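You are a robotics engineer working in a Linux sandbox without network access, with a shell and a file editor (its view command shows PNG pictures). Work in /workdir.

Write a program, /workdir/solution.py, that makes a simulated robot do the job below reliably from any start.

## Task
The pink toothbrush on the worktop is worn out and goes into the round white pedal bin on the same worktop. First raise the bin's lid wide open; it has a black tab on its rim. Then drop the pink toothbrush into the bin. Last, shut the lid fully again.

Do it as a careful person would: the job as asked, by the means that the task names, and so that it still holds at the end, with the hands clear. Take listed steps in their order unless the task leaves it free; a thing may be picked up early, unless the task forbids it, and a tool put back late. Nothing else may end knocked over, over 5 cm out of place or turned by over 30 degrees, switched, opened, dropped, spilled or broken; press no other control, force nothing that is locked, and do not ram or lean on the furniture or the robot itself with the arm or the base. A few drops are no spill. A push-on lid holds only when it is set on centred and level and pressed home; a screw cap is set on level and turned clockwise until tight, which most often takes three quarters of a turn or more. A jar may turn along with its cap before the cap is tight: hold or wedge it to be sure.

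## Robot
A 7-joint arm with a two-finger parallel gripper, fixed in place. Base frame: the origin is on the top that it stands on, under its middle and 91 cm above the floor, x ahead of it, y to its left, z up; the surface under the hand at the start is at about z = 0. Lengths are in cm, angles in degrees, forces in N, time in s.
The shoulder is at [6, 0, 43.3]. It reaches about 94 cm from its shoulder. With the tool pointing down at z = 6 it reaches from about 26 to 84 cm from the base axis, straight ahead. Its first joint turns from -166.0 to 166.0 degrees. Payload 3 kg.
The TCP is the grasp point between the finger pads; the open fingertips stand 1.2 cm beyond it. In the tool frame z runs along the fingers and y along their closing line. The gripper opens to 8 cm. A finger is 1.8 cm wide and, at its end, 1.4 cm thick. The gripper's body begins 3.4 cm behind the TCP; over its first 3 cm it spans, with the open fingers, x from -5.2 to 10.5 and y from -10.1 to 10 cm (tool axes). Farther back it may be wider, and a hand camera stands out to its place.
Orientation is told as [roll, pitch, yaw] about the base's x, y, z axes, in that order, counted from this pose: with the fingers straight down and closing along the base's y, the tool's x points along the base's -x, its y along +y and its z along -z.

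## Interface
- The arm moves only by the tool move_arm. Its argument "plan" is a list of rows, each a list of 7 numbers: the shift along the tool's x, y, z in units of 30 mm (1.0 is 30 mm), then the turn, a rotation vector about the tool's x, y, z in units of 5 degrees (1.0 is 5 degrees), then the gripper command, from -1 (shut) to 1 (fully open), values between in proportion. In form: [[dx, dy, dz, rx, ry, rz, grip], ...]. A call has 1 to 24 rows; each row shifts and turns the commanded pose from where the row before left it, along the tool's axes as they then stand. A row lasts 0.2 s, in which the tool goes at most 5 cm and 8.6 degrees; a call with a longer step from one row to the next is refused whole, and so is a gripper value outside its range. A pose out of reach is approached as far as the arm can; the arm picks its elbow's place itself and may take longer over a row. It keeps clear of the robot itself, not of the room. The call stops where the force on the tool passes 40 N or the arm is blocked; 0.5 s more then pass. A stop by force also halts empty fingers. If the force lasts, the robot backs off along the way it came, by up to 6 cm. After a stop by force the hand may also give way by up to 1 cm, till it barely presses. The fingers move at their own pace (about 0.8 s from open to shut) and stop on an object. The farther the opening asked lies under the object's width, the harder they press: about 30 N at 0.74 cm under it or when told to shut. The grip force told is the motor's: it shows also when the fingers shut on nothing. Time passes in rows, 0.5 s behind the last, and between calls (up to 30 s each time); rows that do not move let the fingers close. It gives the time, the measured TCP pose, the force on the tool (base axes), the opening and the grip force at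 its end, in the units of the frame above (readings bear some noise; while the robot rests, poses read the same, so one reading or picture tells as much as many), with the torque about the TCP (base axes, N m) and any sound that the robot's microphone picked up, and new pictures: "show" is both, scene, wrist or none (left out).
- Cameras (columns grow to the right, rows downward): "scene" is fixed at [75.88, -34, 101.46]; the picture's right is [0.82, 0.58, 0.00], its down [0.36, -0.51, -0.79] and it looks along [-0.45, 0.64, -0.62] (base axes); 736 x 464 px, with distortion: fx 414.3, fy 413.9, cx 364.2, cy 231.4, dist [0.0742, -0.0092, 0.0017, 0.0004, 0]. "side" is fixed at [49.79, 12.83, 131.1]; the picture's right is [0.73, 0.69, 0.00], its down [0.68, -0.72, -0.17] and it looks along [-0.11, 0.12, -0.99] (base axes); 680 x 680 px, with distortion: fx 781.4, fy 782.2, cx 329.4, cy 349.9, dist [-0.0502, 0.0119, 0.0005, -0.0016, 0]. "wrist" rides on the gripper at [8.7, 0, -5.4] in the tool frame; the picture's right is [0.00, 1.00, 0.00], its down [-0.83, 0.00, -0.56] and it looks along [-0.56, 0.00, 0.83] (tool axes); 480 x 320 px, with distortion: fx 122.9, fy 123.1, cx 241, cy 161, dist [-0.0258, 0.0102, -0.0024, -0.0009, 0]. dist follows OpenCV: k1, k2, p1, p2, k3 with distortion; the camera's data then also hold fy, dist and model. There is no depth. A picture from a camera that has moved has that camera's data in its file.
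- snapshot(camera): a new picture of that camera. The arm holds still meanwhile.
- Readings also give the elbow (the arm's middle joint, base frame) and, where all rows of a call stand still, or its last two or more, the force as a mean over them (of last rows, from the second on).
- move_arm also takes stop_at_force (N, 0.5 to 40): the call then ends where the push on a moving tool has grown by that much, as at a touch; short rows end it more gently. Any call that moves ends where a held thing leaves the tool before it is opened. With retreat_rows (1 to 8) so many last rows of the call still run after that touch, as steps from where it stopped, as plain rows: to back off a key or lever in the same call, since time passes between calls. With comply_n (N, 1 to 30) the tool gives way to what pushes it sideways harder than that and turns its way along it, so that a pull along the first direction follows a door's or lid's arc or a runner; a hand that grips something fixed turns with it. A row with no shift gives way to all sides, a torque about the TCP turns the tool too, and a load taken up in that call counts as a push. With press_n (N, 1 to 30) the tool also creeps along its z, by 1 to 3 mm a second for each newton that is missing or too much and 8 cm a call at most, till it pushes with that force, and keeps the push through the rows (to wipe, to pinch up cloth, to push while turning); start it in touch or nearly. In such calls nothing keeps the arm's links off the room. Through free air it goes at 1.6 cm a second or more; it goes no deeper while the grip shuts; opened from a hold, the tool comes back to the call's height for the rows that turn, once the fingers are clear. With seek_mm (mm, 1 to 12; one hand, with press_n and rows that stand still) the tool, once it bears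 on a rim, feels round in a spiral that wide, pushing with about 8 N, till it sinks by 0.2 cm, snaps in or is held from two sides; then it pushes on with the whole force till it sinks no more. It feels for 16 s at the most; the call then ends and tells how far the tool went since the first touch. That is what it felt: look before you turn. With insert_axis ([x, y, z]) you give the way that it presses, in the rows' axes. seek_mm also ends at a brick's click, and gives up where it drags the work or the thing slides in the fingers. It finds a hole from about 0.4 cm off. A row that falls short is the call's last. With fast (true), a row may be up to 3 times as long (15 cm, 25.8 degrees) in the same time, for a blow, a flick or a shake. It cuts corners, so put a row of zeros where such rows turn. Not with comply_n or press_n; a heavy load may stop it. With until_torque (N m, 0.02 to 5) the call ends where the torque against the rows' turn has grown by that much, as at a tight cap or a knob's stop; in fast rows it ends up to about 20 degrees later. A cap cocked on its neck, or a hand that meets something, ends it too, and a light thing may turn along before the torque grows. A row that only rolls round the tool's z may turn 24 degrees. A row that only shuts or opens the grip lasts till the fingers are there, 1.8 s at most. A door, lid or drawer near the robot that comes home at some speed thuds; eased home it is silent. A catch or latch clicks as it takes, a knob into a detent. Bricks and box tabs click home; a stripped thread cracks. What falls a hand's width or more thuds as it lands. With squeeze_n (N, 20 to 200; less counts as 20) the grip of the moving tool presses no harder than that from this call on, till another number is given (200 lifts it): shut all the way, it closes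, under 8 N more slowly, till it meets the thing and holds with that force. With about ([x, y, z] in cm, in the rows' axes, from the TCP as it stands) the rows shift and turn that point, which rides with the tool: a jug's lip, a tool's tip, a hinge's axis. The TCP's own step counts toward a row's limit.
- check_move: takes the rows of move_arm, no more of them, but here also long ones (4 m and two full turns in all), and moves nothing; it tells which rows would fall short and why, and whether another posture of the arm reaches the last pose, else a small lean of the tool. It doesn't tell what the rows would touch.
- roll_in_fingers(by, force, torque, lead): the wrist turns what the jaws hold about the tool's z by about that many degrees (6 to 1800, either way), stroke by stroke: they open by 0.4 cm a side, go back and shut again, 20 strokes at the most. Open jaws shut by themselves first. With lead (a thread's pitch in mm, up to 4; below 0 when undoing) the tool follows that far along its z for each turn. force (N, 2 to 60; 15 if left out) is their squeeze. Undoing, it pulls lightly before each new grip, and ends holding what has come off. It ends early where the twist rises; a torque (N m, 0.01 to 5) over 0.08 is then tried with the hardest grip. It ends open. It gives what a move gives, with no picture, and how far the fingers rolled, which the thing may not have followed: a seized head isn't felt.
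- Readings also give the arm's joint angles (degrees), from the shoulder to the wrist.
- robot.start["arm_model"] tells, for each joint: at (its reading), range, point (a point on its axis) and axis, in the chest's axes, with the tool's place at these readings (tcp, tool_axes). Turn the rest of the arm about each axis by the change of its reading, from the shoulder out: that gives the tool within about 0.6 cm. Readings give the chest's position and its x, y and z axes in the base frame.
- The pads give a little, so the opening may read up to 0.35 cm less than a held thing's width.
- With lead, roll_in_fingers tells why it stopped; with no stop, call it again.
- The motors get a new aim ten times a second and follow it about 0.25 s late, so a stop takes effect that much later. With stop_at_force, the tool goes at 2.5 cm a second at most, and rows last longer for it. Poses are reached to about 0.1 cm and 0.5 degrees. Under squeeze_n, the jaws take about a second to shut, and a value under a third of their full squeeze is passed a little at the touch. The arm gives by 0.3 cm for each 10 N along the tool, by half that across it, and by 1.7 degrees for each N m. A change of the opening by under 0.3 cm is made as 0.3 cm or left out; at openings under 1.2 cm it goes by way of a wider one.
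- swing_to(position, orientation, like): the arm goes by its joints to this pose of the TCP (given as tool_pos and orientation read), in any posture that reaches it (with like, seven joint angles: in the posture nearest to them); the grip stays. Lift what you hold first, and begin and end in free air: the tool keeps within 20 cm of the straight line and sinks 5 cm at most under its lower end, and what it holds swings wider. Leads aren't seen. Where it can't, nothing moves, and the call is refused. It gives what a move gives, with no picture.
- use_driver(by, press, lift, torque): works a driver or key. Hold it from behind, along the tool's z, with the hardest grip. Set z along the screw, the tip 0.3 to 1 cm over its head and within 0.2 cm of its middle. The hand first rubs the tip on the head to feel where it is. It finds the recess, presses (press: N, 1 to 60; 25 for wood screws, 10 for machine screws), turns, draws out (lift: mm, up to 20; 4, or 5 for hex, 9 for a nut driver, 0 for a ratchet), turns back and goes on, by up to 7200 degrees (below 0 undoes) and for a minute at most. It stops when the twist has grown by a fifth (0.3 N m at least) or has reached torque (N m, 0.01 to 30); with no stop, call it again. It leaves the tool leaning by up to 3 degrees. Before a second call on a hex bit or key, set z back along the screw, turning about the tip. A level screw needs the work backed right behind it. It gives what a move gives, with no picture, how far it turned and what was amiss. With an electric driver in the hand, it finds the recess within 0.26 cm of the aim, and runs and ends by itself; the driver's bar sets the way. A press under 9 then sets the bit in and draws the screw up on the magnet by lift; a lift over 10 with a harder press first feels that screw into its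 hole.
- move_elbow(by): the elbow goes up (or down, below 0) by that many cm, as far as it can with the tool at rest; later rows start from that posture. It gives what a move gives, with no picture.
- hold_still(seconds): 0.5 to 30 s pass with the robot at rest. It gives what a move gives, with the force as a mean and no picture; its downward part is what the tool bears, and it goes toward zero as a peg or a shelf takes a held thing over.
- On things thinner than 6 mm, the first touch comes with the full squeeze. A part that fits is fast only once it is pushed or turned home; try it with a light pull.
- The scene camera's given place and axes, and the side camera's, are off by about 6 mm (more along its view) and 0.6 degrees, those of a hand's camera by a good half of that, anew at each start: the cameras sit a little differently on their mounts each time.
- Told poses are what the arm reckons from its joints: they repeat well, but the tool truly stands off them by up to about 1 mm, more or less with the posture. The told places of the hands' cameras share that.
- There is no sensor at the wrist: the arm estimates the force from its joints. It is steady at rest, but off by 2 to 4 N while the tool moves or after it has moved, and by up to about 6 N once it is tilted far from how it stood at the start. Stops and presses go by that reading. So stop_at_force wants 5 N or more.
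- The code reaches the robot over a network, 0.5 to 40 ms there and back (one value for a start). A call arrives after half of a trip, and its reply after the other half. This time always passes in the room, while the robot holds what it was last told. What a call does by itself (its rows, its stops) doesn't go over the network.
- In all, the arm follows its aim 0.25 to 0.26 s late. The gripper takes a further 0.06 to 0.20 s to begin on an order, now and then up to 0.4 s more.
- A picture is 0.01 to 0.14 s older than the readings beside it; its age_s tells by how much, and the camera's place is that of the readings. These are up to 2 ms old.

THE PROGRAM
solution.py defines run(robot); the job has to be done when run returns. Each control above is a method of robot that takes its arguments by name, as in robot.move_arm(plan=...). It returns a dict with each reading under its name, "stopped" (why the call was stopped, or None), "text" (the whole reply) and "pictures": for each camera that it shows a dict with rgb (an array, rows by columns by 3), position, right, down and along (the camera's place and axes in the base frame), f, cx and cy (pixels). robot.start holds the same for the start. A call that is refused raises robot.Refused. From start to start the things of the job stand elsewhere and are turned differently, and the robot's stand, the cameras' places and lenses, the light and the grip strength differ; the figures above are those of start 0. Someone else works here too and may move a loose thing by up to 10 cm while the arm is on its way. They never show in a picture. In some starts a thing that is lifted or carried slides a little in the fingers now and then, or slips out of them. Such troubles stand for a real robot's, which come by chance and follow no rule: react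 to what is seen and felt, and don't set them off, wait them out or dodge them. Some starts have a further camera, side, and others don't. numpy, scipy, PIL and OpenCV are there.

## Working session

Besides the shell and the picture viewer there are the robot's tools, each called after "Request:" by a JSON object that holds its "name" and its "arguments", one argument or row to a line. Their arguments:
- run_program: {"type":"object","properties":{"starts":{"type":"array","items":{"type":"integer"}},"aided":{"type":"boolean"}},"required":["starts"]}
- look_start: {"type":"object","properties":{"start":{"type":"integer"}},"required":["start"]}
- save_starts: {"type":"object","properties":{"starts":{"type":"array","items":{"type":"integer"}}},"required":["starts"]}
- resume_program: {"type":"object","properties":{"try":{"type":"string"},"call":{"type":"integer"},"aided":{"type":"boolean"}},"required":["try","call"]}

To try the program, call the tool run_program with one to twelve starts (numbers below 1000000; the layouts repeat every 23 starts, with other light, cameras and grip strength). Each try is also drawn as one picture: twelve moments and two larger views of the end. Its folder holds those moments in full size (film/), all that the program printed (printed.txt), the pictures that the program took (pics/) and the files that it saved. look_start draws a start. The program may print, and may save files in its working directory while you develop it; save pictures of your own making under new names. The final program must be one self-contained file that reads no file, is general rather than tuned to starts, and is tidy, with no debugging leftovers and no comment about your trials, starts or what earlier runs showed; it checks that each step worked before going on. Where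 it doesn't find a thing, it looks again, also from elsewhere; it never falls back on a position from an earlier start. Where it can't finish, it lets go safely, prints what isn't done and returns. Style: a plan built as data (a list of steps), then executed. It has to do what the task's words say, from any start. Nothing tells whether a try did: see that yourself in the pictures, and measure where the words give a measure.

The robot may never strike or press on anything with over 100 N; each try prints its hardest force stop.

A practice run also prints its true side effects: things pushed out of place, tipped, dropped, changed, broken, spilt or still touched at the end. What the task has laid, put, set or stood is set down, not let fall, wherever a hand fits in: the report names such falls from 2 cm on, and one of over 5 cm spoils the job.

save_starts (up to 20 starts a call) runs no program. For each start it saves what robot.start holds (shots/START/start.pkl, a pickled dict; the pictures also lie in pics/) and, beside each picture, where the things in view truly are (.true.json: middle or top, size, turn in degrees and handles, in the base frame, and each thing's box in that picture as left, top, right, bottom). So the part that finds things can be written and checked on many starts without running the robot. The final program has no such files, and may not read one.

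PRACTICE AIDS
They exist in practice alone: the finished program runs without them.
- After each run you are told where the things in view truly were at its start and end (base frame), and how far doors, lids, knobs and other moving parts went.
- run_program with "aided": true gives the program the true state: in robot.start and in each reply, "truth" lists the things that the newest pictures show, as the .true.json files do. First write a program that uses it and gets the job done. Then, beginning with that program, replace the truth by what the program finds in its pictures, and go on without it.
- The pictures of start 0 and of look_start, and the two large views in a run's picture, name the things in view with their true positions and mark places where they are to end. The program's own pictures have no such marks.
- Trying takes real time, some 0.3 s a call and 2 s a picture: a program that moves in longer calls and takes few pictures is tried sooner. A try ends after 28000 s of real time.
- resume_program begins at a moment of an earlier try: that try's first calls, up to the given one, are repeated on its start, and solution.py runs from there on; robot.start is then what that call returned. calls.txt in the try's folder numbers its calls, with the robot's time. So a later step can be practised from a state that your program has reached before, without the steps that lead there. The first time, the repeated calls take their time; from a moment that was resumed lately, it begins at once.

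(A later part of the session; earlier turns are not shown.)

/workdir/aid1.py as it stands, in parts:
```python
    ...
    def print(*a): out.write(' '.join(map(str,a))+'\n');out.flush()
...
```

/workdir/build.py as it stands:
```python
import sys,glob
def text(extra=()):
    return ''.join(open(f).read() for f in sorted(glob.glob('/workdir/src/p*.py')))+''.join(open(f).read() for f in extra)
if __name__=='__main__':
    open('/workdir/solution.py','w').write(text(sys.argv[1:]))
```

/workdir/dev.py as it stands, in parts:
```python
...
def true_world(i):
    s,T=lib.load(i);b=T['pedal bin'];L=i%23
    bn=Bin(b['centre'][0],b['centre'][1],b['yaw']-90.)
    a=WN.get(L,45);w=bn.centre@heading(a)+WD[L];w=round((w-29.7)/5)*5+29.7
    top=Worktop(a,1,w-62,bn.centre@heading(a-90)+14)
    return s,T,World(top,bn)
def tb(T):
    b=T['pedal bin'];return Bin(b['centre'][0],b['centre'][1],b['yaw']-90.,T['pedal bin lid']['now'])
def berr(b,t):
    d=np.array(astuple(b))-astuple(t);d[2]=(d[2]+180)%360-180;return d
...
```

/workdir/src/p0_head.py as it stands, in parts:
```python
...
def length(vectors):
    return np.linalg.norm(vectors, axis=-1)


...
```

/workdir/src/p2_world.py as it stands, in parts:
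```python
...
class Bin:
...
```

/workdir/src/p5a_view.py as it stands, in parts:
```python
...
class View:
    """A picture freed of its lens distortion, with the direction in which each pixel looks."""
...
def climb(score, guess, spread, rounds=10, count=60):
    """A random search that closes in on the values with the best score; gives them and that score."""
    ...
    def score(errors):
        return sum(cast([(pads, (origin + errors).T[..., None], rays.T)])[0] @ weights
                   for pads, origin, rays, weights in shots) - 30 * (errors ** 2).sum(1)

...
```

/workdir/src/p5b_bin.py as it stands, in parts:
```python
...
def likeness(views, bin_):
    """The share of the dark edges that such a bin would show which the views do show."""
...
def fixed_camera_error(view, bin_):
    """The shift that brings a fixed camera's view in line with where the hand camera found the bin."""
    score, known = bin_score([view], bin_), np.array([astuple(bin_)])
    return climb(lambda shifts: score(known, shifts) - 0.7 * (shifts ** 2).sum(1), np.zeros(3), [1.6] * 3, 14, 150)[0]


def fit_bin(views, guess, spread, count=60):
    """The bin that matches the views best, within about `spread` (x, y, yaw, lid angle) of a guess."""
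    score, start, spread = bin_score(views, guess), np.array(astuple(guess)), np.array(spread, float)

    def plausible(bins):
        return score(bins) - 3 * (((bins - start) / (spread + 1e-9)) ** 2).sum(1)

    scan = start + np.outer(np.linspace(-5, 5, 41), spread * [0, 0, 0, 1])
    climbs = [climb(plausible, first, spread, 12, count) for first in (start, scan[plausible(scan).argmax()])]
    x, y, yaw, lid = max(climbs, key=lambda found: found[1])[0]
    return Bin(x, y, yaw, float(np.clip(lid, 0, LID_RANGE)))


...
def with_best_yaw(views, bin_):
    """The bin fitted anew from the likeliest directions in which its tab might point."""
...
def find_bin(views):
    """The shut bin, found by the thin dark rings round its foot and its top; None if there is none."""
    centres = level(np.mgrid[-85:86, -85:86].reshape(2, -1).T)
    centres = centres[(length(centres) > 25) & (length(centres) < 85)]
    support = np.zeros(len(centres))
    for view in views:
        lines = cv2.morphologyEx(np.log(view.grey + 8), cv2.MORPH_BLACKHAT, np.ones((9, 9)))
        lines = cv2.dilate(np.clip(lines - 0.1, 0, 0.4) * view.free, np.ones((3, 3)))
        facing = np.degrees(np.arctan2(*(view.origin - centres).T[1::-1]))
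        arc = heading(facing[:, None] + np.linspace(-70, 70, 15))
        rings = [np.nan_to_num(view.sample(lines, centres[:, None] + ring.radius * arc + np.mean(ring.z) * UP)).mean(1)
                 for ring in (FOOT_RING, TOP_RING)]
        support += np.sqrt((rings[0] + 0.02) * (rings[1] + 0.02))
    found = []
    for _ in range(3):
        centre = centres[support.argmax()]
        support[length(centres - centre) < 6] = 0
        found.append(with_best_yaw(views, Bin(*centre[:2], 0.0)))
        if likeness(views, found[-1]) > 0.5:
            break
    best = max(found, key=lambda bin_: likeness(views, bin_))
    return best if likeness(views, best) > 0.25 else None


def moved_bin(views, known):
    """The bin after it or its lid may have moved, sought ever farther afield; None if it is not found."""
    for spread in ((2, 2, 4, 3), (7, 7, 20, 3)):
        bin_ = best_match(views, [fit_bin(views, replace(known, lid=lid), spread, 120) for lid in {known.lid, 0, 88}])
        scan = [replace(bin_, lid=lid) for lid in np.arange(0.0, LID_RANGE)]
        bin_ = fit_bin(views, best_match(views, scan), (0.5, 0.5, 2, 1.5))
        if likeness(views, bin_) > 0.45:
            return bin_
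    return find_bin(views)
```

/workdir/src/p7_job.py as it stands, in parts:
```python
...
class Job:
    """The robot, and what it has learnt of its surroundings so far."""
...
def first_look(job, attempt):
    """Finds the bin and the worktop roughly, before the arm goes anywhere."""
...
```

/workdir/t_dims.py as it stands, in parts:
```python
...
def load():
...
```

View /tmp/v.png

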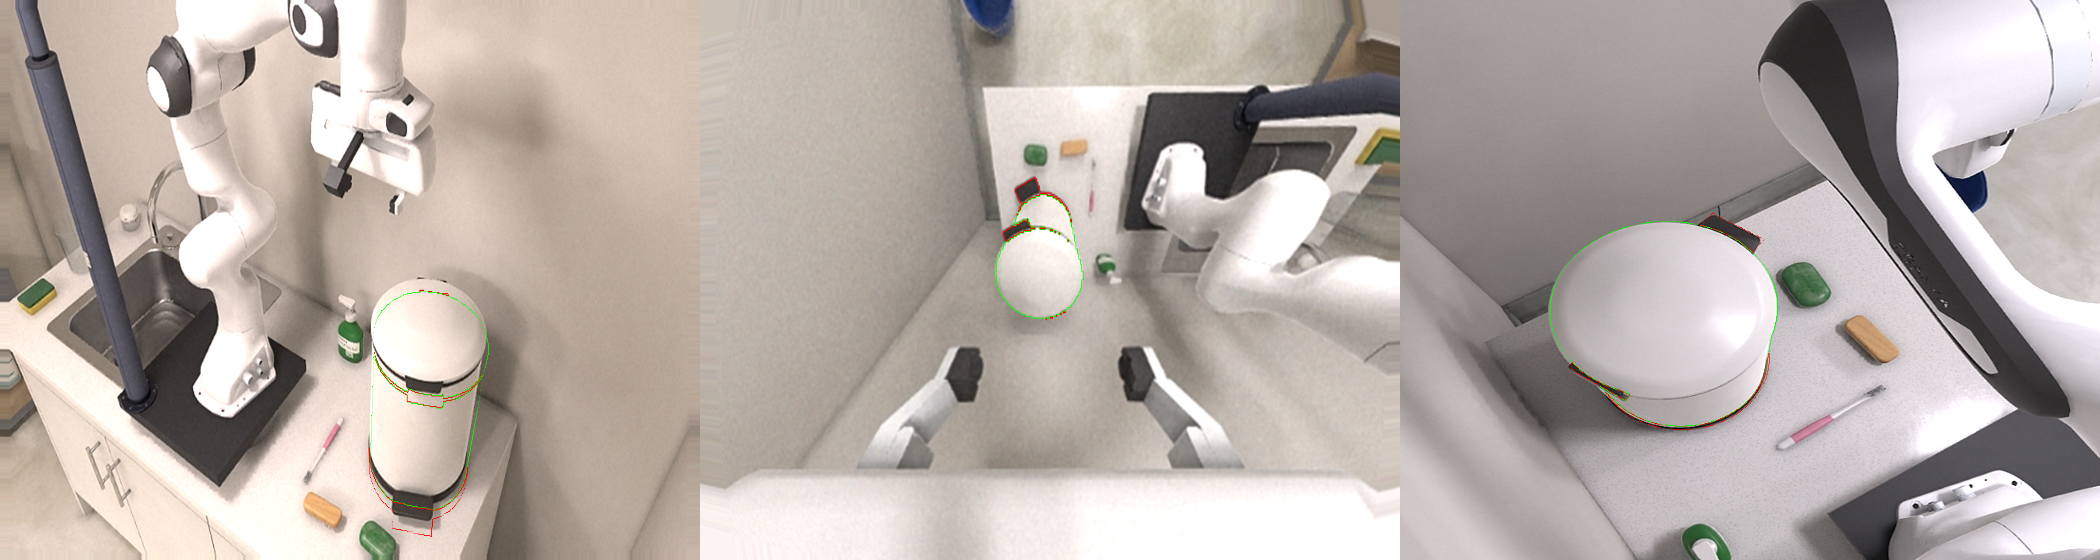

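```bash
cd /workdir; python - <<'E'
import pickle,numpy as np
np.set_printoptions(precision=2,suppress=True,linewidth=200)
R={};[R.update(pickle.load(open(f'/tmp/fb{k}.pkl','rb'))) for k in (0,1)]
j=lambda fe:fe[:,0].sum()/(fe[:,1].sum()+20);m=lambda fe:(fe[:,0]/(fe[:,1]+20)).max()
for n,f in {'mean':lambda fe:(j(fe)+m(fe))/2,'max':m}.items():
    t=sorted((round(float(f(r[0][0][2])),2),i) for i,r in R.items())
    w=sorted((round(float(f(c[2])),2),i) for i,r in R.items() for c in r[0] if np.hypot(*c[1][:2])>=7)
    print(n,'first low',t[:8],'false high',w[-8:]);print(' beaten',[(i,r[0][1][1][:2]) for i,r in R.items() if f(r[0][1][2])>f(r[0][0][2]) and np.hypot(*r[0][1][1][:2])>3.5], 'share>0.5',np.mean([x[0]>.5 for x in t]))
E
```

```text
mean first low [(0.37, 97), (0.37, 1055), (0.39, 25), (0.4, 32), (0.4, 1068), (0.41, 56), (0.41, 1027), (0.42, 1031)] false high [(0.23, 1101), (0.26, 1064), (0.27, 80), (0.27, 1081), (0.29, 44), (0.29, 83), (0.3, 17), (0.54, 1033)]
 beaten [] share>0.5 0.8959276018099548
max first low [(0.44, 97), (0.47, 1055), (0.48, 25), (0.48, 1014), (0.48, 1031), (0.51, 56), (0.51, 60), (0.52, 1025)] false high [(0.36, 63), (0.37, 44), (0.38, 1118), (0.39, 1064), (0.42, 17), (0.46, 83), (0.54, 80), (0.81, 1033)]
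 beaten [(1033, array([  7.99, -26.09]))] share>0.5 0.9773755656108597
```

```bash
cd /workdir; python - <<'E'
p='src/p5b_bin.py';s=open(p).read()
old=s[s.index("    found = []\n    for _ in range(3):"):s.index("def moved_bin")]
new='''    found = []
    for _ in range(3):
        centre = centres[support.argmax()]
        support[length(centres - centre) < 6] = 0
        bin_ = with_best_yaw(views, Bin(*centre[:2], 0.0))
        # Every camera is a little off, so the view that fits best counts as much as all of them together.
        found.append(((likeness(views, bin_) + max(likeness([view], bin_) for view in views)) / 2, bin_))
        if found[-1][0] > 0.5:
            break
    rating, bin_ = max(found, key=lambda candidate: candidate[0])
    return bin_ if rating > 0.3 else None


'''
s=s.replace(old,new);open(p,'w').write(s)
E
cat > t_fce.py <<'E'
from dev import *
ids=sorted(int(p.split('/')[1]) for p in glob.glob('shots/*'))[int(sys.argv[1])::2]
R={}
for i in ids:
    s,T=lib.load(i);t=tb(T)
    for c in ('scene','side'):
        if c not in s['pictures']: print('no',c,i);continue
        v=View(s['pictures'][c],s);t0=time.time();e=fixed_camera_error(v,t);dt=time.time()-t0;v.origin=v.origin+e
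        R[i,c]=(float(likeness([v],t)),e,dt)
pickle.dump(R,open(f'/tmp/fce{sys.argv[1]}.pkl','wb'))
E
cat > t_fce_r.py <<'E'
import pickle,numpy as np
np.set_printoptions(precision=1,suppress=True,linewidth=200)
R={};[R.update(pickle.load(open(f'/tmp/fce{k}.pkl','rb'))) for k in (0,1)]
for k,r in sorted(R.items(),key=lambda x:x[1][0])[:14]: print(k,k[0]%23,'%.2f'%r[0],r[1])
print(np.percentile([r[0] for r in R.values()],[5,10,25,50])*100,np.percentile([np.linalg.norm(r[1]) for r in R.values()],[50,90,99,100]),np.mean([r[2] for r in R.values()]))
E
(python t_fce.py 0 > /tmp/a.txt 2>&1 & python t_fce.py 1 > /tmp/b.txt 2>&1; wait); cat /tmp/a.txt /tmp/b.txt; python t_fce_r.py
```

```text
(98, 'scene') 6 -0.00 [2.6 5.6 4. ]
(1064, 'side') 6 0.52 [ 0.2  0.7 -0.7]
(1097, 'scene') 16 0.53 [0.2 0.  0.6]
(1001, 'side') 12 0.55 [ 0.2 -0.2 -0. ]
(92, 'side') 0 0.58 [ 0.   0.5 -0.5]
(25, 'side') 2 0.59 [0.7 0.4 0.6]
(1068, 'scene') 10 0.60 [ 2.1 -1.2 -0.1]
(16, 'scene') 16 0.60 [ 0.1 -2.1  3.1]
(1012, 'side') 0 0.62 [0.  0.1 0.3]
(87, 'side') 18 0.62 [ 0.1  0.3 -0.6]
(18, 'side') 18 0.63 [0.8 0.3 0.7]
(1014, 'side') 2 0.64 [ 1.2 -0.4  0.4]
(1047, 'side') 12 0.64 [-0.4 -0.6 -0. ]
(71, 'scene') 2 0.64 [-2.  -1.5  0.8]
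[66.1 70.1 75.4 80. ] [0.9 1.8 3.2 7.3] 0.2777906791117396
```

```bash
cd /workdir; python - <<'E'
p='src/p5b_bin.py';s=open(p).read()
old=s[s.index("    return climb(lambda shifts: score(known, shifts)"):s.index("def fit_bin")]
new='''    climbs = [climb(lambda shifts: score(known, shifts) - 0.7 * (shifts ** 2).sum(1), np.zeros(3), [size] * 3, 14, 150)
              for size in (1.2, 2.0, 3.0)]
    return max(climbs, key=lambda found: found[1])[0]


'''
s=s.replace(old,new);open(p,'w').write(s)
E
(python t_fce.py 0 > /tmp/a.txt 2>&1 & python t_fce.py 1 > /tmp/b.txt 2>&1; wait); cat /tmp/a.txt /tmp/b.txt; python t_fce_r.py
```

```text
(1064, 'side') 6 0.18 [ 1.2 -5.6 -2. ]
(1097, 'scene') 16 0.54 [0.2 0.  0.7]
(1001, 'side') 12 0.54 [ 0.2 -0.2 -0.1]
(25, 'side') 2 0.59 [0.8 0.4 0.7]
(16, 'scene') 16 0.60 [-0.1 -1.  -0.2]
(1068, 'scene') 10 0.60 [ 2.1 -1.1 -0.3]
(1012, 'side') 0 0.60 [0.1 0.  0.2]
(87, 'side') 18 0.62 [ 0.1  0.3 -0.3]
(1047, 'side') 12 0.64 [-0.5 -0.7 -0. ]
(71, 'scene') 2 0.64 [-1.9 -1.4  0.8]
(41, 'side') 18 0.64 [0.2 0.9 0.6]
(1029, 'scene') 17 0.65 [-0.3  0.9  0.8]
(26, 'side') 3 0.65 [-0.4 -0.4  0.4]
(92, 'side') 0 0.65 [ 0.1  0.6 -0.2]
[66.8 69.5 75.6 80. ] [1.  1.8 3.3 6.1] 0.7493057105336254
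```

```bash
cd /workdir; sed -i 's/score(known, shifts) - 0.7 \* (shifts/score(known, shifts) - 5 * (shifts/' src/p5b_bin.py
(python t_fce.py 0 > /tmp/a.txt 2>&1 & python t_fce.py 1 > /tmp/b.txt 2>&1; wait); cat /tmp/a.txt /tmp/b.txt; python t_fce_r.py
```

```text
(1064, 'side') 6 0.53 [-0.1  0.6 -0.3]
(1097, 'scene') 16 0.54 [0.2 0.  0.7]
(1001, 'side') 12 0.54 [ 0.2 -0.2 -0.1]
(25, 'side') 2 0.59 [0.7 0.4 0.7]
(16, 'scene') 16 0.59 [-0.1 -1.  -0.2]
(1068, 'scene') 10 0.60 [ 2.1 -1.1 -0.3]
(1012, 'side') 0 0.61 [0.1 0.  0.1]
(87, 'side') 18 0.62 [ 0.1  0.3 -0.2]
(1029, 'scene') 17 0.63 [-0.4  0.9  0.6]
(1047, 'side') 12 0.63 [-0.4 -0.7 -0. ]
(71, 'scene') 2 0.64 [-1.9 -1.4  0.7]
(41, 'side') 18 0.64 [0.2 0.9 0.6]
(1014, 'side') 2 0.65 [ 1.2 -0.5  0.2]
(26, 'side') 3 0.65 [-0.4 -0.4  0.4]
[66.4 69.4 75.7 80. ] [0.9 1.7 2.9 3.7] 0.7583935600600091
```

```bash
cd /workdir; python build.py dbg.py; cat > t_first.py <<'E'
from dev import *
import types
ids=sorted(int(p.split('/')[1]) for p in glob.glob('shots/*'))[int(sys.argv[1])::2]
for n,i in enumerate(ids):
    s,T=lib.load(i);t=tb(T)
    if n%3==1: s['pictures'].pop('side')
    j=Job(types.SimpleNamespace(start=s))
    try: first_look(j,0)
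    except Trouble as e: print(i,i%23,e,flush=True);continue
    d=berr(j.world.bin,t);e=(np.array(astuple(j.world.top))-astuple(true_world(i)[2].top)+180)%360-180;e[2]+=3
    if length(d[:2])>3 or abs(d[2])>15 or abs(e[0])>3 or abs(e[2])>2.5 or e[1]: print(i,i%23,d,e,n%3==1,flush=True)
E
(python t_first.py 0 > /tmp/a.txt 2>&1 & python t_first.py 1 > /tmp/b.txt 2>&1; wait); cat /tmp/a.txt /tmp/b.txt
```

```text
20 20 [-0.6 -0.8  1.1  0. ] [-3.2  0.   3.1  2.9] True
60 14 [   0.7    0.1 -122.6    0. ] [0.  0.  0.1 2.7] False
98 6 [ 3.4  1.9 -1.4  0. ] [-1.   0.   0.8  7.5] True
1057 22 [ 1.9 -0.9 -0.3  0. ] [-0.8  0.   2.8 -0.1] True
1107 3 the bin is not to be seen
51 5 [ 4.1  0.7 -2.3  0. ] [ 0.2  0.   0.6 10.2] True
73 4 [ -1.6  -2.  120.9   0. ] [ 1.2  0.  -0.9  5.4] False
97 5 [  2.6   0.5 116.1   0. ] [ 0.2  0.   0.3 10.1] False
1004 15 [-2.7  1.3 -0.4  0. ] [ 2.   0.  -1.7 -1.9] True
1036 1 [  -0.1   -1.5 -108.8    0. ] [ 0.2  0.  -0.2 -2.1] False
1068 10 the bin is not to be seen
```

Request:
{"name": "run_program", "arguments": {
  "starts": [236,1065,1060,242,243,244,245,246,247,248,249,250]
}}

```text
start 236: the program ran to its end; ended at 338 s after 170 calls; force stops 0; side effects: none; picture: runs/031_start236/film.png
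truly, at the start (base frame, cm): pedal bin lid middle [42.0, 19.7, 36.3], turned to -0.0 degrees (shut 0.0, open 94.0); toothbrush middle [13.0, -21.6, 0.8], turned -15.0 degrees; pedal bin middle [42.1, 19.7, 17.3], turned -88.0 degrees
truly, at the end (base frame, cm): pedal bin lid middle [42.1, 19.7, 36.3], turned to -0.0 degrees (shut 0.0, open 94.0); pedal bin middle [42.2, 19.7, 17.3], turned -88.0 degrees
truly, parts that move: pedal bin lid turns from 0 (shut) to 94 (open) degrees: -0 at the start, -0 to 89.3 on the way, -0 at the end; soap dispenser pump slides from 0 (shut) to 13 (open) mm: -0 at the start, -0 to -0 on the way, -0 at the end; pedal turns from 0 (shut) to 6 (open) degrees: -0 at the start, -0 to -0 on the way, -0 at the end; top sink unit drawer slides from 0 (shut) to 475 (open) mm: 0 at the start, 0 to 0 on the way, 0 at the end; second sink unit drawer slides from 0 (shut) to 475 (open) mm: 0 at the start, 0 to 0 on the way, 0 at the end
drop the toothbrush into the bin: a move was stopped (stopped in row 5: the held thing left the tool; the commanded pose is now the measured one)
Done: the toothbrush is in the bin and the lid is shut.

start 1065: the program ran to its end; ended at 207 s after 101 calls; force stops 0; side effects: none; picture: runs/031_start1065/film.png
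truly, at the start (base frame, cm): pedal bin lid middle [17.0, -46.1, 36.3], turned to -0.0 degrees (shut 0.0, open 94.0); toothbrush middle [4.3, -25.9, 0.8], turned -178.0 degrees; pedal bin middle [17.1, -46.1, 17.3], turned -67.0 degrees
truly, at the end (base frame, cm): pedal bin lid middle [17.0, -46.1, 36.3], turned to -0.0 degrees (shut 0.0, open 94.0); pedal bin middle [17.1, -46.1, 17.3], turned -67.0 degrees
truly, parts that move: pedal bin lid turns from 0 (shut) to 94 (open) degrees: -0 at the start, -0 to 90.6 on the way, -0 at the end; pedal turns from 0 (shut) to 6 (open) degrees: -0 at the start, -0 to -0 on the way, -0 at the end; top sink unit drawer slides from 0 (shut) to 475 (open) mm: 0 at the start, 0 to 0 on the way, 0 at the end; soap dispenser pump slides from 0 (shut) to 13 (open) mm: -0 at the start, -0 to -0 on the way, -0 at the end; second sink unit drawer slides from 0 (shut) to 475 (open) mm: 0 at the start, 0 to 0 on the way, 0 at the end
Done: the toothbrush is in the bin and the lid is shut.

start 1060: the program ran to its end; ended at 216 s after 123 calls; force stops 0; side effects: none; picture: runs/031_start1060/film.png
truly, at the start (base frame, cm): pedal bin lid middle [33.7, -48.8, 36.3], turned to -0.0 degrees (shut 0.0, open 94.0); toothbrush middle [11.6, -19.1, 0.8], turned 168.0 degrees; pedal bin middle [33.6, -48.9, 17.3], turned 135.0 degrees
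truly, at the end (base frame, cm): pedal bin lid middle [33.7, -48.8, 36.3], turned to -0.0 degrees (shut 0.0, open 94.0); pedal bin middle [33.6, -48.9, 17.3], turned 135.0 degrees
truly, parts that move: pedal bin lid turns from 0 (shut) to 94 (open) degrees: -0 at the start, -0 to 91 on the way, -0 at the end; soap dispenser pump slides from 0 (shut) to 13 (open) mm: -0 at the start, -0 to -0 on the way, -0 at the end; pedal turns from 0 (shut) to 6 (open) degrees: -0 at the start, -0 to -0 on the way, -0 at the end; top sink unit drawer slides from 0 (shut) to 475 (open) mm: 0 at the start, 0 to 0 on the way, 0 at the end; second sink unit drawer slides from 0 (shut) to 475 (open) mm: 0 at the start, 0 to 0 on the way, 0 at the end
drop the toothbrush into the bin: the toothbrush is gone from its place
Done: the toothbrush is in the bin and the lid is shut.

start 242: the program ran to its end; ended at 184 s after 95 calls; force stops 0; side effects: none; picture: runs/031_start242/film.png
truly, at the start (base frame, cm): pedal bin lid middle [47.5, -8.3, 36.3], turned to -0.0 degrees (shut 0.0, open 94.0); toothbrush middle [27.2, -33.2, 0.8], turned 128.0 degrees; pedal bin middle [47.6, -8.3, 17.3], turned -103.0 degrees
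truly, at the end (base frame, cm): pedal bin lid middle [47.4, -8.3, 36.3], turned to -0.0 degrees (shut 0.0, open 94.0); pedal bin middle [47.5, -8.4, 17.3], turned -102.0 degrees
truly, parts that move: pedal bin lid turns from 0 (shut) to 94 (open) degrees: -0 at the start, -0 to 87.1 on the way, -0 at the end; pedal turns from 0 (shut) to 6 (open) degrees: -0 at the start, -0 to -0 on the way, -0 at the end; soap dispenser pump slides from 0 (shut) to 13 (open) mm: -0 at the start, -0 to -0 on the way, -0 at the end
Done: the toothbrush is in the bin and the lid is shut.

start 243: the program ran to its end; ended at 229 s after 118 calls; force stops 0; side effects: none; picture: runs/031_start243/film.png
truly, at the start (base frame, cm): pedal bin lid middle [46.2, -20.6, 36.3], turned to -0.0 degrees (shut 0.0, open 94.0); toothbrush middle [2.4, -28.7, 0.8], turned -123.0 degrees; pedal bin middle [46.2, -20.7, 17.3], turned -178.0 degrees
truly, at the end (base frame, cm): pedal bin lid middle [46.1, -20.9, 36.3], turned to -0.0 degrees (shut 0.0, open 94.0); pedal bin middle [46.1, -21.0, 17.3], turned -177.0 degrees
truly, parts that move: pedal bin lid turns from 0 (shut) to 94 (open) degrees: -0 at the start, -0 to 89.3 on the way, -0 at the end; soap dispenser pump slides from 0 (shut) to 13 (open) mm: -0 at the start, -0 to -0 on the way, -0 at the end; pedal turns from 0 (shut) to 6 (open) degrees: -0 at the start, -0 to -0 on the way, -0 at the end; top sink unit drawer slides from 0 (shut) to 475 (open) mm: 0 at the start, 0 to 0 on the way, 0 at the end; second sink unit drawer slides from 0 (shut) to 475 (open) mm: 0 at the start, 0 to 0 on the way, 0 at the end
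Done: the toothbrush is in the bin and the lid is shut.

start 244: the program ran to its end; ended at 216 s after 114 calls; force stops 0; side effects: none; picture: runs/031_start244/film.png
truly, at the start (base frame, cm): pedal bin lid middle [49.4, -19.8, 36.3], turned to -0.0 degrees (shut 0.0, open 94.0); toothbrush middle [10.5, -28.7, 0.8], turned -6.0 degrees; pedal bin middle [49.4, -19.9, 17.3], turned -147.0 degrees
truly, at the end (base frame, cm): pedal bin lid middle [49.4, -19.9, 36.3], turned to -0.0 degrees (shut 0.0, open 94.0); pedal bin middle [49.5, -20.0, 17.3], turned -147.0 degrees
truly, parts that move: pedal bin lid turns from 0 (shut) to 94 (open) degrees: -0 at the start, -0 to 89.1 on the way, -0 at the end; soap dispenser pump slides from 0 (shut) to 13 (open) mm: -0 at the start, -0 to -0 on the way, -0 at the end; pedal turns from 0 (shut) to 6 (open) degrees: -0 at the start, -0 to -0 on the way, -0 at the end; top sink unit drawer slides from 0 (shut) to 475 (open) mm: 0 at the start, 0 to 0 on the way, 0 at the end; second sink unit drawer slides from 0 (shut) to 475 (open) mm: 0 at the start, 0 to 0 on the way, 0 at the end
Done: the toothbrush is in the bin and the lid is shut.

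start 245: the program ran to its end; ended at 191 s after 101 calls; force stops 0; side effects: none; picture: runs/031_start245/film.png
truly, at the start (base frame, cm): pedal bin lid middle [38.5, -34.9, 36.3], turned to -0.0 degrees (shut 0.0, open 94.0); toothbrush middle [2.3, -23.3, 0.8], turned -72.0 degrees; pedal bin middle [38.5, -35.0, 17.3], turned -142.0 degrees
truly, at the end (base frame, cm): pedal bin lid middle [38.5, -34.9, 36.3], turned to -0.0 degrees (shut 0.0, open 94.0); pedal bin middle [38.5, -35.0, 17.3], turned -142.0 degrees
truly, parts that move: pedal bin lid turns from 0 (shut) to 94 (open) degrees: -0 at the start, -0 to 90.2 on the way, -0 at the end; pedal turns from 0 (shut) to 6 (open) degrees: -0 at the start, -0 to -0 on the way, -0 at the end; soap dispenser pump slides from 0 (shut) to 13 (open) mm: -0 at the start, -0 to -0 on the way, -0 at the end; top sink unit drawer slides from 0 (shut) to 475 (open) mm: 0 at the start, 0 to 0 on the way, 0 at the end; second sink unit drawer slides from 0 (shut) to 475 (open) mm: 0 at the start, 0 to 0 on the way, 0 at the end
Done: the toothbrush is in the bin and the lid is shut.

start 246: the program ran to its end; ended at 201 s after 110 calls; force stops 0; side effects: none; picture: runs/031_start246/film.png
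truly, at the start (base frame, cm): pedal bin lid middle [41.3, -25.6, 36.3], turned to -0.0 degrees (shut 0.0, open 94.0); toothbrush middle [-0.8, -22.6, 0.8], turned 156.0 degrees; pedal bin middle [41.4, -25.5, 17.3], turned -44.0 degrees
truly, at the end (base frame, cm): pedal bin lid middle [41.3, -25.6, 36.3], turned to -0.0 degrees (shut 0.0, open 94.0); pedal bin middle [41.3, -25.5, 17.3], turned -44.0 degrees
truly, parts that move: pedal bin lid turns from 0 (shut) to 94 (open) degrees: -0 at the start, -0 to 89.7 on the way, -0 at the end; pedal turns from 0 (shut) to 6 (open) degrees: -0 at the start, -0 to -0 on the way, -0 at the end; soap dispenser pump slides from 0 (shut) to 13 (open) mm: -0 at the start, -0 to -0 on the way, -0 at the end; top sink unit drawer slides from 0 (shut) to 475 (open) mm: 0 at the start, 0 to 0 on the way, 0 at the end; second sink unit drawer slides from 0 (shut) to 475 (open) mm: 0 at the start, 0 to 0 on the way, 0 at the end; third sink unit drawer slides from 0 (shut) to 475 (open) mm: 0 at the start, 0 to 0 on the way, 0 at the end
drop the toothbrush into the bin: the toothbrush is gone from its place
Done: the toothbrush is in the bin and the lid is shut.

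start 247: the program ran to its end; ended at 232 s after 129 calls; force stops 0; side effects: none; picture: runs/031_start247/film.png
truly, at the start (base frame, cm): pedal bin lid middle [42.4, -22.4, 36.3], turned to -0.0 degrees (shut 0.0, open 94.0); toothbrush middle [4.2, -24.5, 0.8], turned -177.0 degrees; pedal bin middle [42.5, -22.3, 17.3], turned -40.0 degrees
truly, at the end (base frame, cm): pedal bin lid middle [42.0, -22.7, 36.3], turned to -0.0 degrees (shut 0.0, open 94.0); pedal bin middle [42.1, -22.6, 17.3], turned -41.0 degrees
truly, parts that move: pedal bin lid turns from 0 (shut) to 94 (open) degrees: -0 at the start, -0 to 87.8 on the way, -0 at the end; pedal turns from 0 (shut) to 6 (open) degrees: -0 at the start, -0 to -0 on the way, -0 at the end; top sink unit drawer slides from 0 (shut) to 475 (open) mm: 0 at the start, 0 to 0 on the way, 0 at the end; soap dispenser pump slides from 0 (shut) to 13 (open) mm: -0 at the start, -0 to -0 on the way, -0 at the end; second sink unit drawer slides from 0 (shut) to 475 (open) mm: 0 at the start, 0 to 0 on the way, 0 at the end; third sink unit drawer slides from 0 (shut) to 475 (open) mm: 0 at the start, 0 to 0 on the way, 0 at the end
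drop the toothbrush into the bin: a move was stopped (stopped in row 6: the held thing left the tool; the commanded pose is now the measured one)
Done: the toothbrush is in the bin and the lid is shut.

start 248: the program ran to its end; ended at 166 s after 88 calls; force stops 0; side effects: none; picture: runs/031_start248/film.png
truly, at the start (base frame, cm): pedal bin lid middle [38.1, -17.1, 36.3], turned to -0.0 degrees (shut 0.0, open 94.0); toothbrush middle [19.2, -46.2, 0.8], turned 159.0 degrees; pedal bin middle [38.2, -17.0, 17.3], turned -47.0 degrees
truly, at the end (base frame, cm): pedal bin lid middle [38.5, -17.4, 36.3], turned to -0.0 degrees (shut 0.0, open 94.0); pedal bin middle [38.6, -17.3, 17.3], turned -45.0 degrees
truly, parts that move: pedal bin lid turns from 0 (shut) to 94 (open) degrees: -0 at the start, -0 to 90.6 on the way, -0 at the end; pedal turns from 0 (shut) to 6 (open) degrees: -0 at the start, -0 to -0 on the way, -0 at the end; soap dispenser pump slides from 0 (shut) to 13 (open) mm: -0 at the start, -0 to -0 on the way, -0 at the end; top sink unit drawer slides from 0 (shut) to 475 (open) mm: 0 at the start, 0 to 0 on the way, 0 at the end; second sink unit drawer slides from 0 (shut) to 475 (open) mm: 0 at the start, 0 to 0 on the way, 0 at the end
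Done: the toothbrush is in the bin and the lid is shut.

start 249: the program ran to its end; ended at 189 s after 102 calls; force stops 0; side effects: none; picture: runs/031_start249/film.png
truly, at the start (base frame, cm): pedal bin lid middle [54.7, -10.3, 36.3], turned to -0.0 degrees (shut 0.0, open 94.0); toothbrush middle [28.9, 1.6, 0.8], turned 96.0 degrees; pedal bin middle [54.8, -10.3, 17.3], turned -91.0 degrees
truly, at the end (base frame, cm): pedal bin lid middle [54.7, -10.3, 36.3], turned to -0.0 degrees (shut 0.0, open 94.0); pedal bin middle [54.8, -10.3, 17.3], turned -91.0 degrees
truly, parts that move: pedal bin lid turns from 0 (shut) to 94 (open) degrees: -0 at the start, -0 to 87.8 on the way, -0 at the end; pedal turns from 0 (shut) to 6 (open) degrees: -0 at the start, -0 to -0 on the way, -0 at the end; soap dispenser pump slides from 0 (shut) to 13 (open) mm: -0 at the start, -0 to -0 on the way, -0 at the end; top sink unit drawer slides from 0 (shut) to 475 (open) mm: 0 at the start, 0 to 0 on the way, 0 at the end; second sink unit drawer slides from 0 (shut) to 475 (open) mm: 0 at the start, 0 to 0 on the way, 0 at the end
Done: the toothbrush is in the bin and the lid is shut.

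start 250: the program ran to its end; ended at 185 s after 98 calls; force stops 0; side effects: none; picture: runs/031_start250/film.png
truly, at the start (base frame, cm): pedal bin lid middle [29.4, -48.0, 36.3], turned to -0.0 degrees (shut 0.0, open 94.0); toothbrush middle [7.2, -22.1, 0.8], turned 10.0 degrees; pedal bin middle [29.5, -48.0, 17.3], turned -114.0 degrees
truly, at the end (base frame, cm): pedal bin lid middle [29.4, -48.0, 36.3], turned to -0.0 degrees (shut 0.0, open 94.0); pedal bin middle [29.5, -48.0, 17.3], turned -114.0 degrees
truly, parts that move: pedal bin lid turns from 0 (shut) to 94 (open) degrees: -0 at the start, -0 to 90.3 on the way, -0 at the end; pedal turns from 0 (shut) to 6 (open) degrees: -0 at the start, -0 to -0 on the way, -0 at the end; soap dispenser pump slides from 0 (shut) to 13 (open) mm: -0 at the start, -0 to -0 on the way, -0 at the end; top sink unit drawer slides from 0 (shut) to 475 (open) mm: 0 at the start, 0 to 0 on the way, 0 at the end; second sink unit drawer slides from 0 (shut) to 475 (open) mm: 0 at the start, 0 to 0 on the way, 0 at the end
Done: the toothbrush is in the bin and the lid is shut.
```

```bash
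cd /workdir; python audit.py 023; python audit.py 031; grep -v "sight\|refit" runs/031_start236/out.txt | cut -c1-170
```

```text
023_start230 L0 room 5.3@39#21 low 1.8@88#41 binarm 4.2@86#24 F 8@72 thud [110.2] off 0 inbin 1 0
023_start231 L1 room 3.2@114#21 low 3.2@97#45 binarm 3.9@108#28 F 5@184 thud [119.6] off 0 inbin 1 0
023_start232 L2 room 3.3@186#44 low 2.9@129#40 binarm 5.0@129#28 F 4@62 thud [140.3] off 0 inbin 1 0
023_start233 L3 room 2.4@191#51 low 1.1@86#47 binarm 2.8@92#24 F 6@54 thud [156.1] off 0 inbin 1 0
023_start234 L4 room 2.5@144#51 low 6.8@90#47 binarm 7.6@144#26 F 5@160 thud [108.1] off 0 inbin 1 0
023_start235 L5 room 5.1@44#24 low 6.7@101#41 binarm -4.0@165#10 F 5@77 thud [117.8] off 0 inbin 1 0
031_start1060 L2 room 3.2@190#44 low 2.4@123#47 binarm 5.3@129#28 F 6@190 thud [140.7] off 0 inbin 1 0
031_start1065 L7 room 3.7@179#42 low 2.9@132#41 binarm 2.9@134#21 F 4@18 thud [149.3] off 1 inbin 1 0
031_start236 L6 room 3.2@318#24 low 0.9@184#35 binarm 4.6@259#26 F 5@121 thud [247.4] off 1 inbin 1 0
031_start242 L12 room 5.4@129#21 low 1.8@102#35 binarm 4.4@129#28 F 5@166 thud [117.0, 164.5] off 0 inbin 1 0
031_start243 L13 room 2.3@76#41 low 3.3@125#21 binarm 5.4@137#28 F 8@217 thud [143.0] off 0 inbin 1 0
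031_start244 L14 room 3.0@64#8 low 4.0@119#21 binarm 4.7@146#26 F 7@194 thud [133.5] off 0 inbin 1 0
031_start245 L15 room 5.6@139#21 low 0.8@110#47 binarm 4.9@139#28 F 5@54 thud [125.7] off 0 inbin 1 0
031_start246 L16 room 2.6@173#42 low 2.9@124#35 binarm 3.7@117#24 F 5@188 thud [139.6] off 0 inbin 1 0
031_start247 L17 room 1.5@205#51 low 0.8@104#42 binarm 7.1@170#28 F 11@105 thud [171.5] off 0 inbin 1 0
031_start248 L18 room 2.8@138#42 low 2.5@91#42 binarm 4.4@104#21 F 4@50 thud [105.5] off 0 inbin 1 0
031_start249 L19 room 1.7@119#9 low 2.0@108#21 binarm 3.2@111#24 F 4@92 thud [125.9] off 0 inbin 1 0
031_start250 L20 room 3.3@150#42 low 1.5@94#41 binarm 8.0@150#26 F 5@105 thud [110.8] off 0 inbin 1 0
   9 find_bin (44.3 20.0 180.2 0.0)
  22 top 123 [ 90.    1.  -27.   62.3]
  25 plan looking way 1.00 slack 0.99 cost 0.01 [-11. -34.  -9. 131.  -2.  97. -13.] []
  48 find_bin (41.9 19.7 181.2 0.0)
  98 top 199 [ 90.    1.  -27.2  59.6]
  99 clutter [[12.0, 26.0, 19.0], [42.0, -11.0, 4.0], [28.0, -13.0, 4.0]] {'scene': array([-2.2, -0.2, -0.3]), 'wrist': array([-0.3,  0.2,  0.5]), 'side': array([ 0.5, -0
  99 final 91.0
 102      #9 [] [0.0, 0.3, 1.5] w 0.0 [35.89, -12.03, 54.86] t 28.4
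 155 plan opening way 0.48 slack 0.11 cost 3.76 [ 45. -39.  29. 165. 155. -24. -60.] [-41.  11. -35.   9.  15.   9. -26.]
 171 track 1 (41.8 19.8 180.3 0.0) like 0.64 3
 214 track 4 (42.1 19.6 183.1 89.2) like 0.69 1
 220      #43 [] [-0.7, -2.4, 0.5] w 3.6 [45.81, 20.8, 61.63] t 88.7
 288 plan binning way 0.22 slack -0.00 cost 2.67 [-152.   57.   65.  158.  -85.   72. -158.] [ 12.  37.   4.  40.   4. -17.  14.  -9.   0. -10.   3.  31. -25.   1.  14.]
 302   TRAVEL OFF
 329 plan binning way 0.99 slack -0.00 cost 2.75 [-152.   57.   64.  158.  -85.   72.   22.] [ 12.  50.   4.  15.  -3.  15.  -4.   9.  19. -15.  -5.  19.  62.   9.  -3.]
 350      #82 [] [-1.0, -0.5, 3.4] w 1.3 [10.65, -21.24, 1.68] t 183.8
 350 call RAISED a move was stopped (stopped in row 5: the held thing left the tool; the commanded pose is now the measured one) 1s 185.0 [13.06, -20.93, 4.29] [0.8, 24.0
 352 PRINT drop the toothbrush into the bin: a move was stopped (stopped in row 5: the held thing left the tool; the commanded pose is now the measured one)
 359 track 12 (42.0 19.6 181.8 89.4) like 0.00 1
 364 plan looking way 1.00 slack 0.99 cost 0.05 [-97.  -3.  28. 153.  -4.  58. -11.] []
 372      #101 [] [-0.8, 0.5, 1.5] w 3.6 [15.84, -30.12, 23.63] t 210.6
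 376 plan binning way 0.76 slack 0.46 cost 1.33 [-68.  18.  -3. 164. -26.  23.  -3.] [ 11.  48.  -6.  38.  16. -26.  13.  -8. -14.  -2.  -4.  37.  17. -28.  14.]
 387      #115 [] [1.3, 0.0, 2.8] w 1.3 [10.91, -20.61, 1.62] t 231.5
 397 track 19 (42.1 19.8 183.0 89.2) like 0.83 2
 398      #121 ['heard: thud'] [-0.1, -1.2, 2.5] w 3.58 [39.75, 19.97, 40.28] t 247.4
 400 plan looking way 1.00 slack 0.94 cost 0.04 [-24. -27.  37. 124.  23.  86.  21.] []
 404 track 20 (42.1 19.8 182.1 87.9) like 0.90 3
 405 inbin True
 411 plan closing way 0.97 slack 0.00 cost 5.61 [140. -53. -57.  85. -59. 123. -20.] [  5.  32.   4.   0.  25.  -0.  -8. -27.  80.  16.]
 424 track 21 (42.1 19.8 181.6 89.0) like 0.87 3
 424      #151 [] [1.1, -1.2, 0.3] w 7.99 [51.52, 22.26, 68.31] t 300.4
 431 call RAISED a move was stopped (stopped in row 19: the force on the tool changed by as much as was asked; the commanded pose now lies on the row's line, as far along
 436 track 24 (42.0 19.8 182.5 1.0) like 0.70 1
 436 plan looking way 0.71 slack 0.98 cost 0.05 [ 46. -58. -33. 136. -25. 107.  -3.] []
 442 PRINT Done: the toothbrush is in the bin and the lid is shut.
 442 clock 338.1Traceback (most recent call last):
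  File "/workdir/audit.py", line 6, in <module>
    cl=[Thing(*x) for x in S[-1]['world'][2]];top=Worktop(*S[-1]['world'][0]);best={}
                           ~~~~~~~~~~~~~~^^^
TypeError: 'NoneType' object is not subscriptable
```

```bash
cd /workdir; cat > t_first2.py <<'E'
from t_fb import *
ids=sorted(int(p.split('/')[1]) for p in glob.glob('shots/*'))[int(sys.argv[1])::2]
for n,i in enumerate(ids):
    s,T=lib.load(i);t=tb(T);v=View(s['pictures']['scene'],s)
    b=find_bin([v])
    if b is None or length(berr(b,t)[:2])>3.5 or likeness([v],b)<.5: print(i,i%23,b and (berr(b,t),likeness([v],b)),flush=True)
E
(python t_first2.py 0 > /tmp/a.txt 2>&1 & python t_first2.py 1 > /tmp/b.txt 2>&1; wait); cat /tmp/a.txt /tmp/b.txt
```

```text
38 15 None
98 6 (array([ 3.4,  1.9, -0.6,  0. ]), np.float32(0.6907739))
1097 16 (array([-0.1, -0.2,  0.8,  0. ]), np.float32(0.49041393))
51 5 (array([ 4.1,  0.8, -1.6,  0. ]), np.float32(0.65278697))
```

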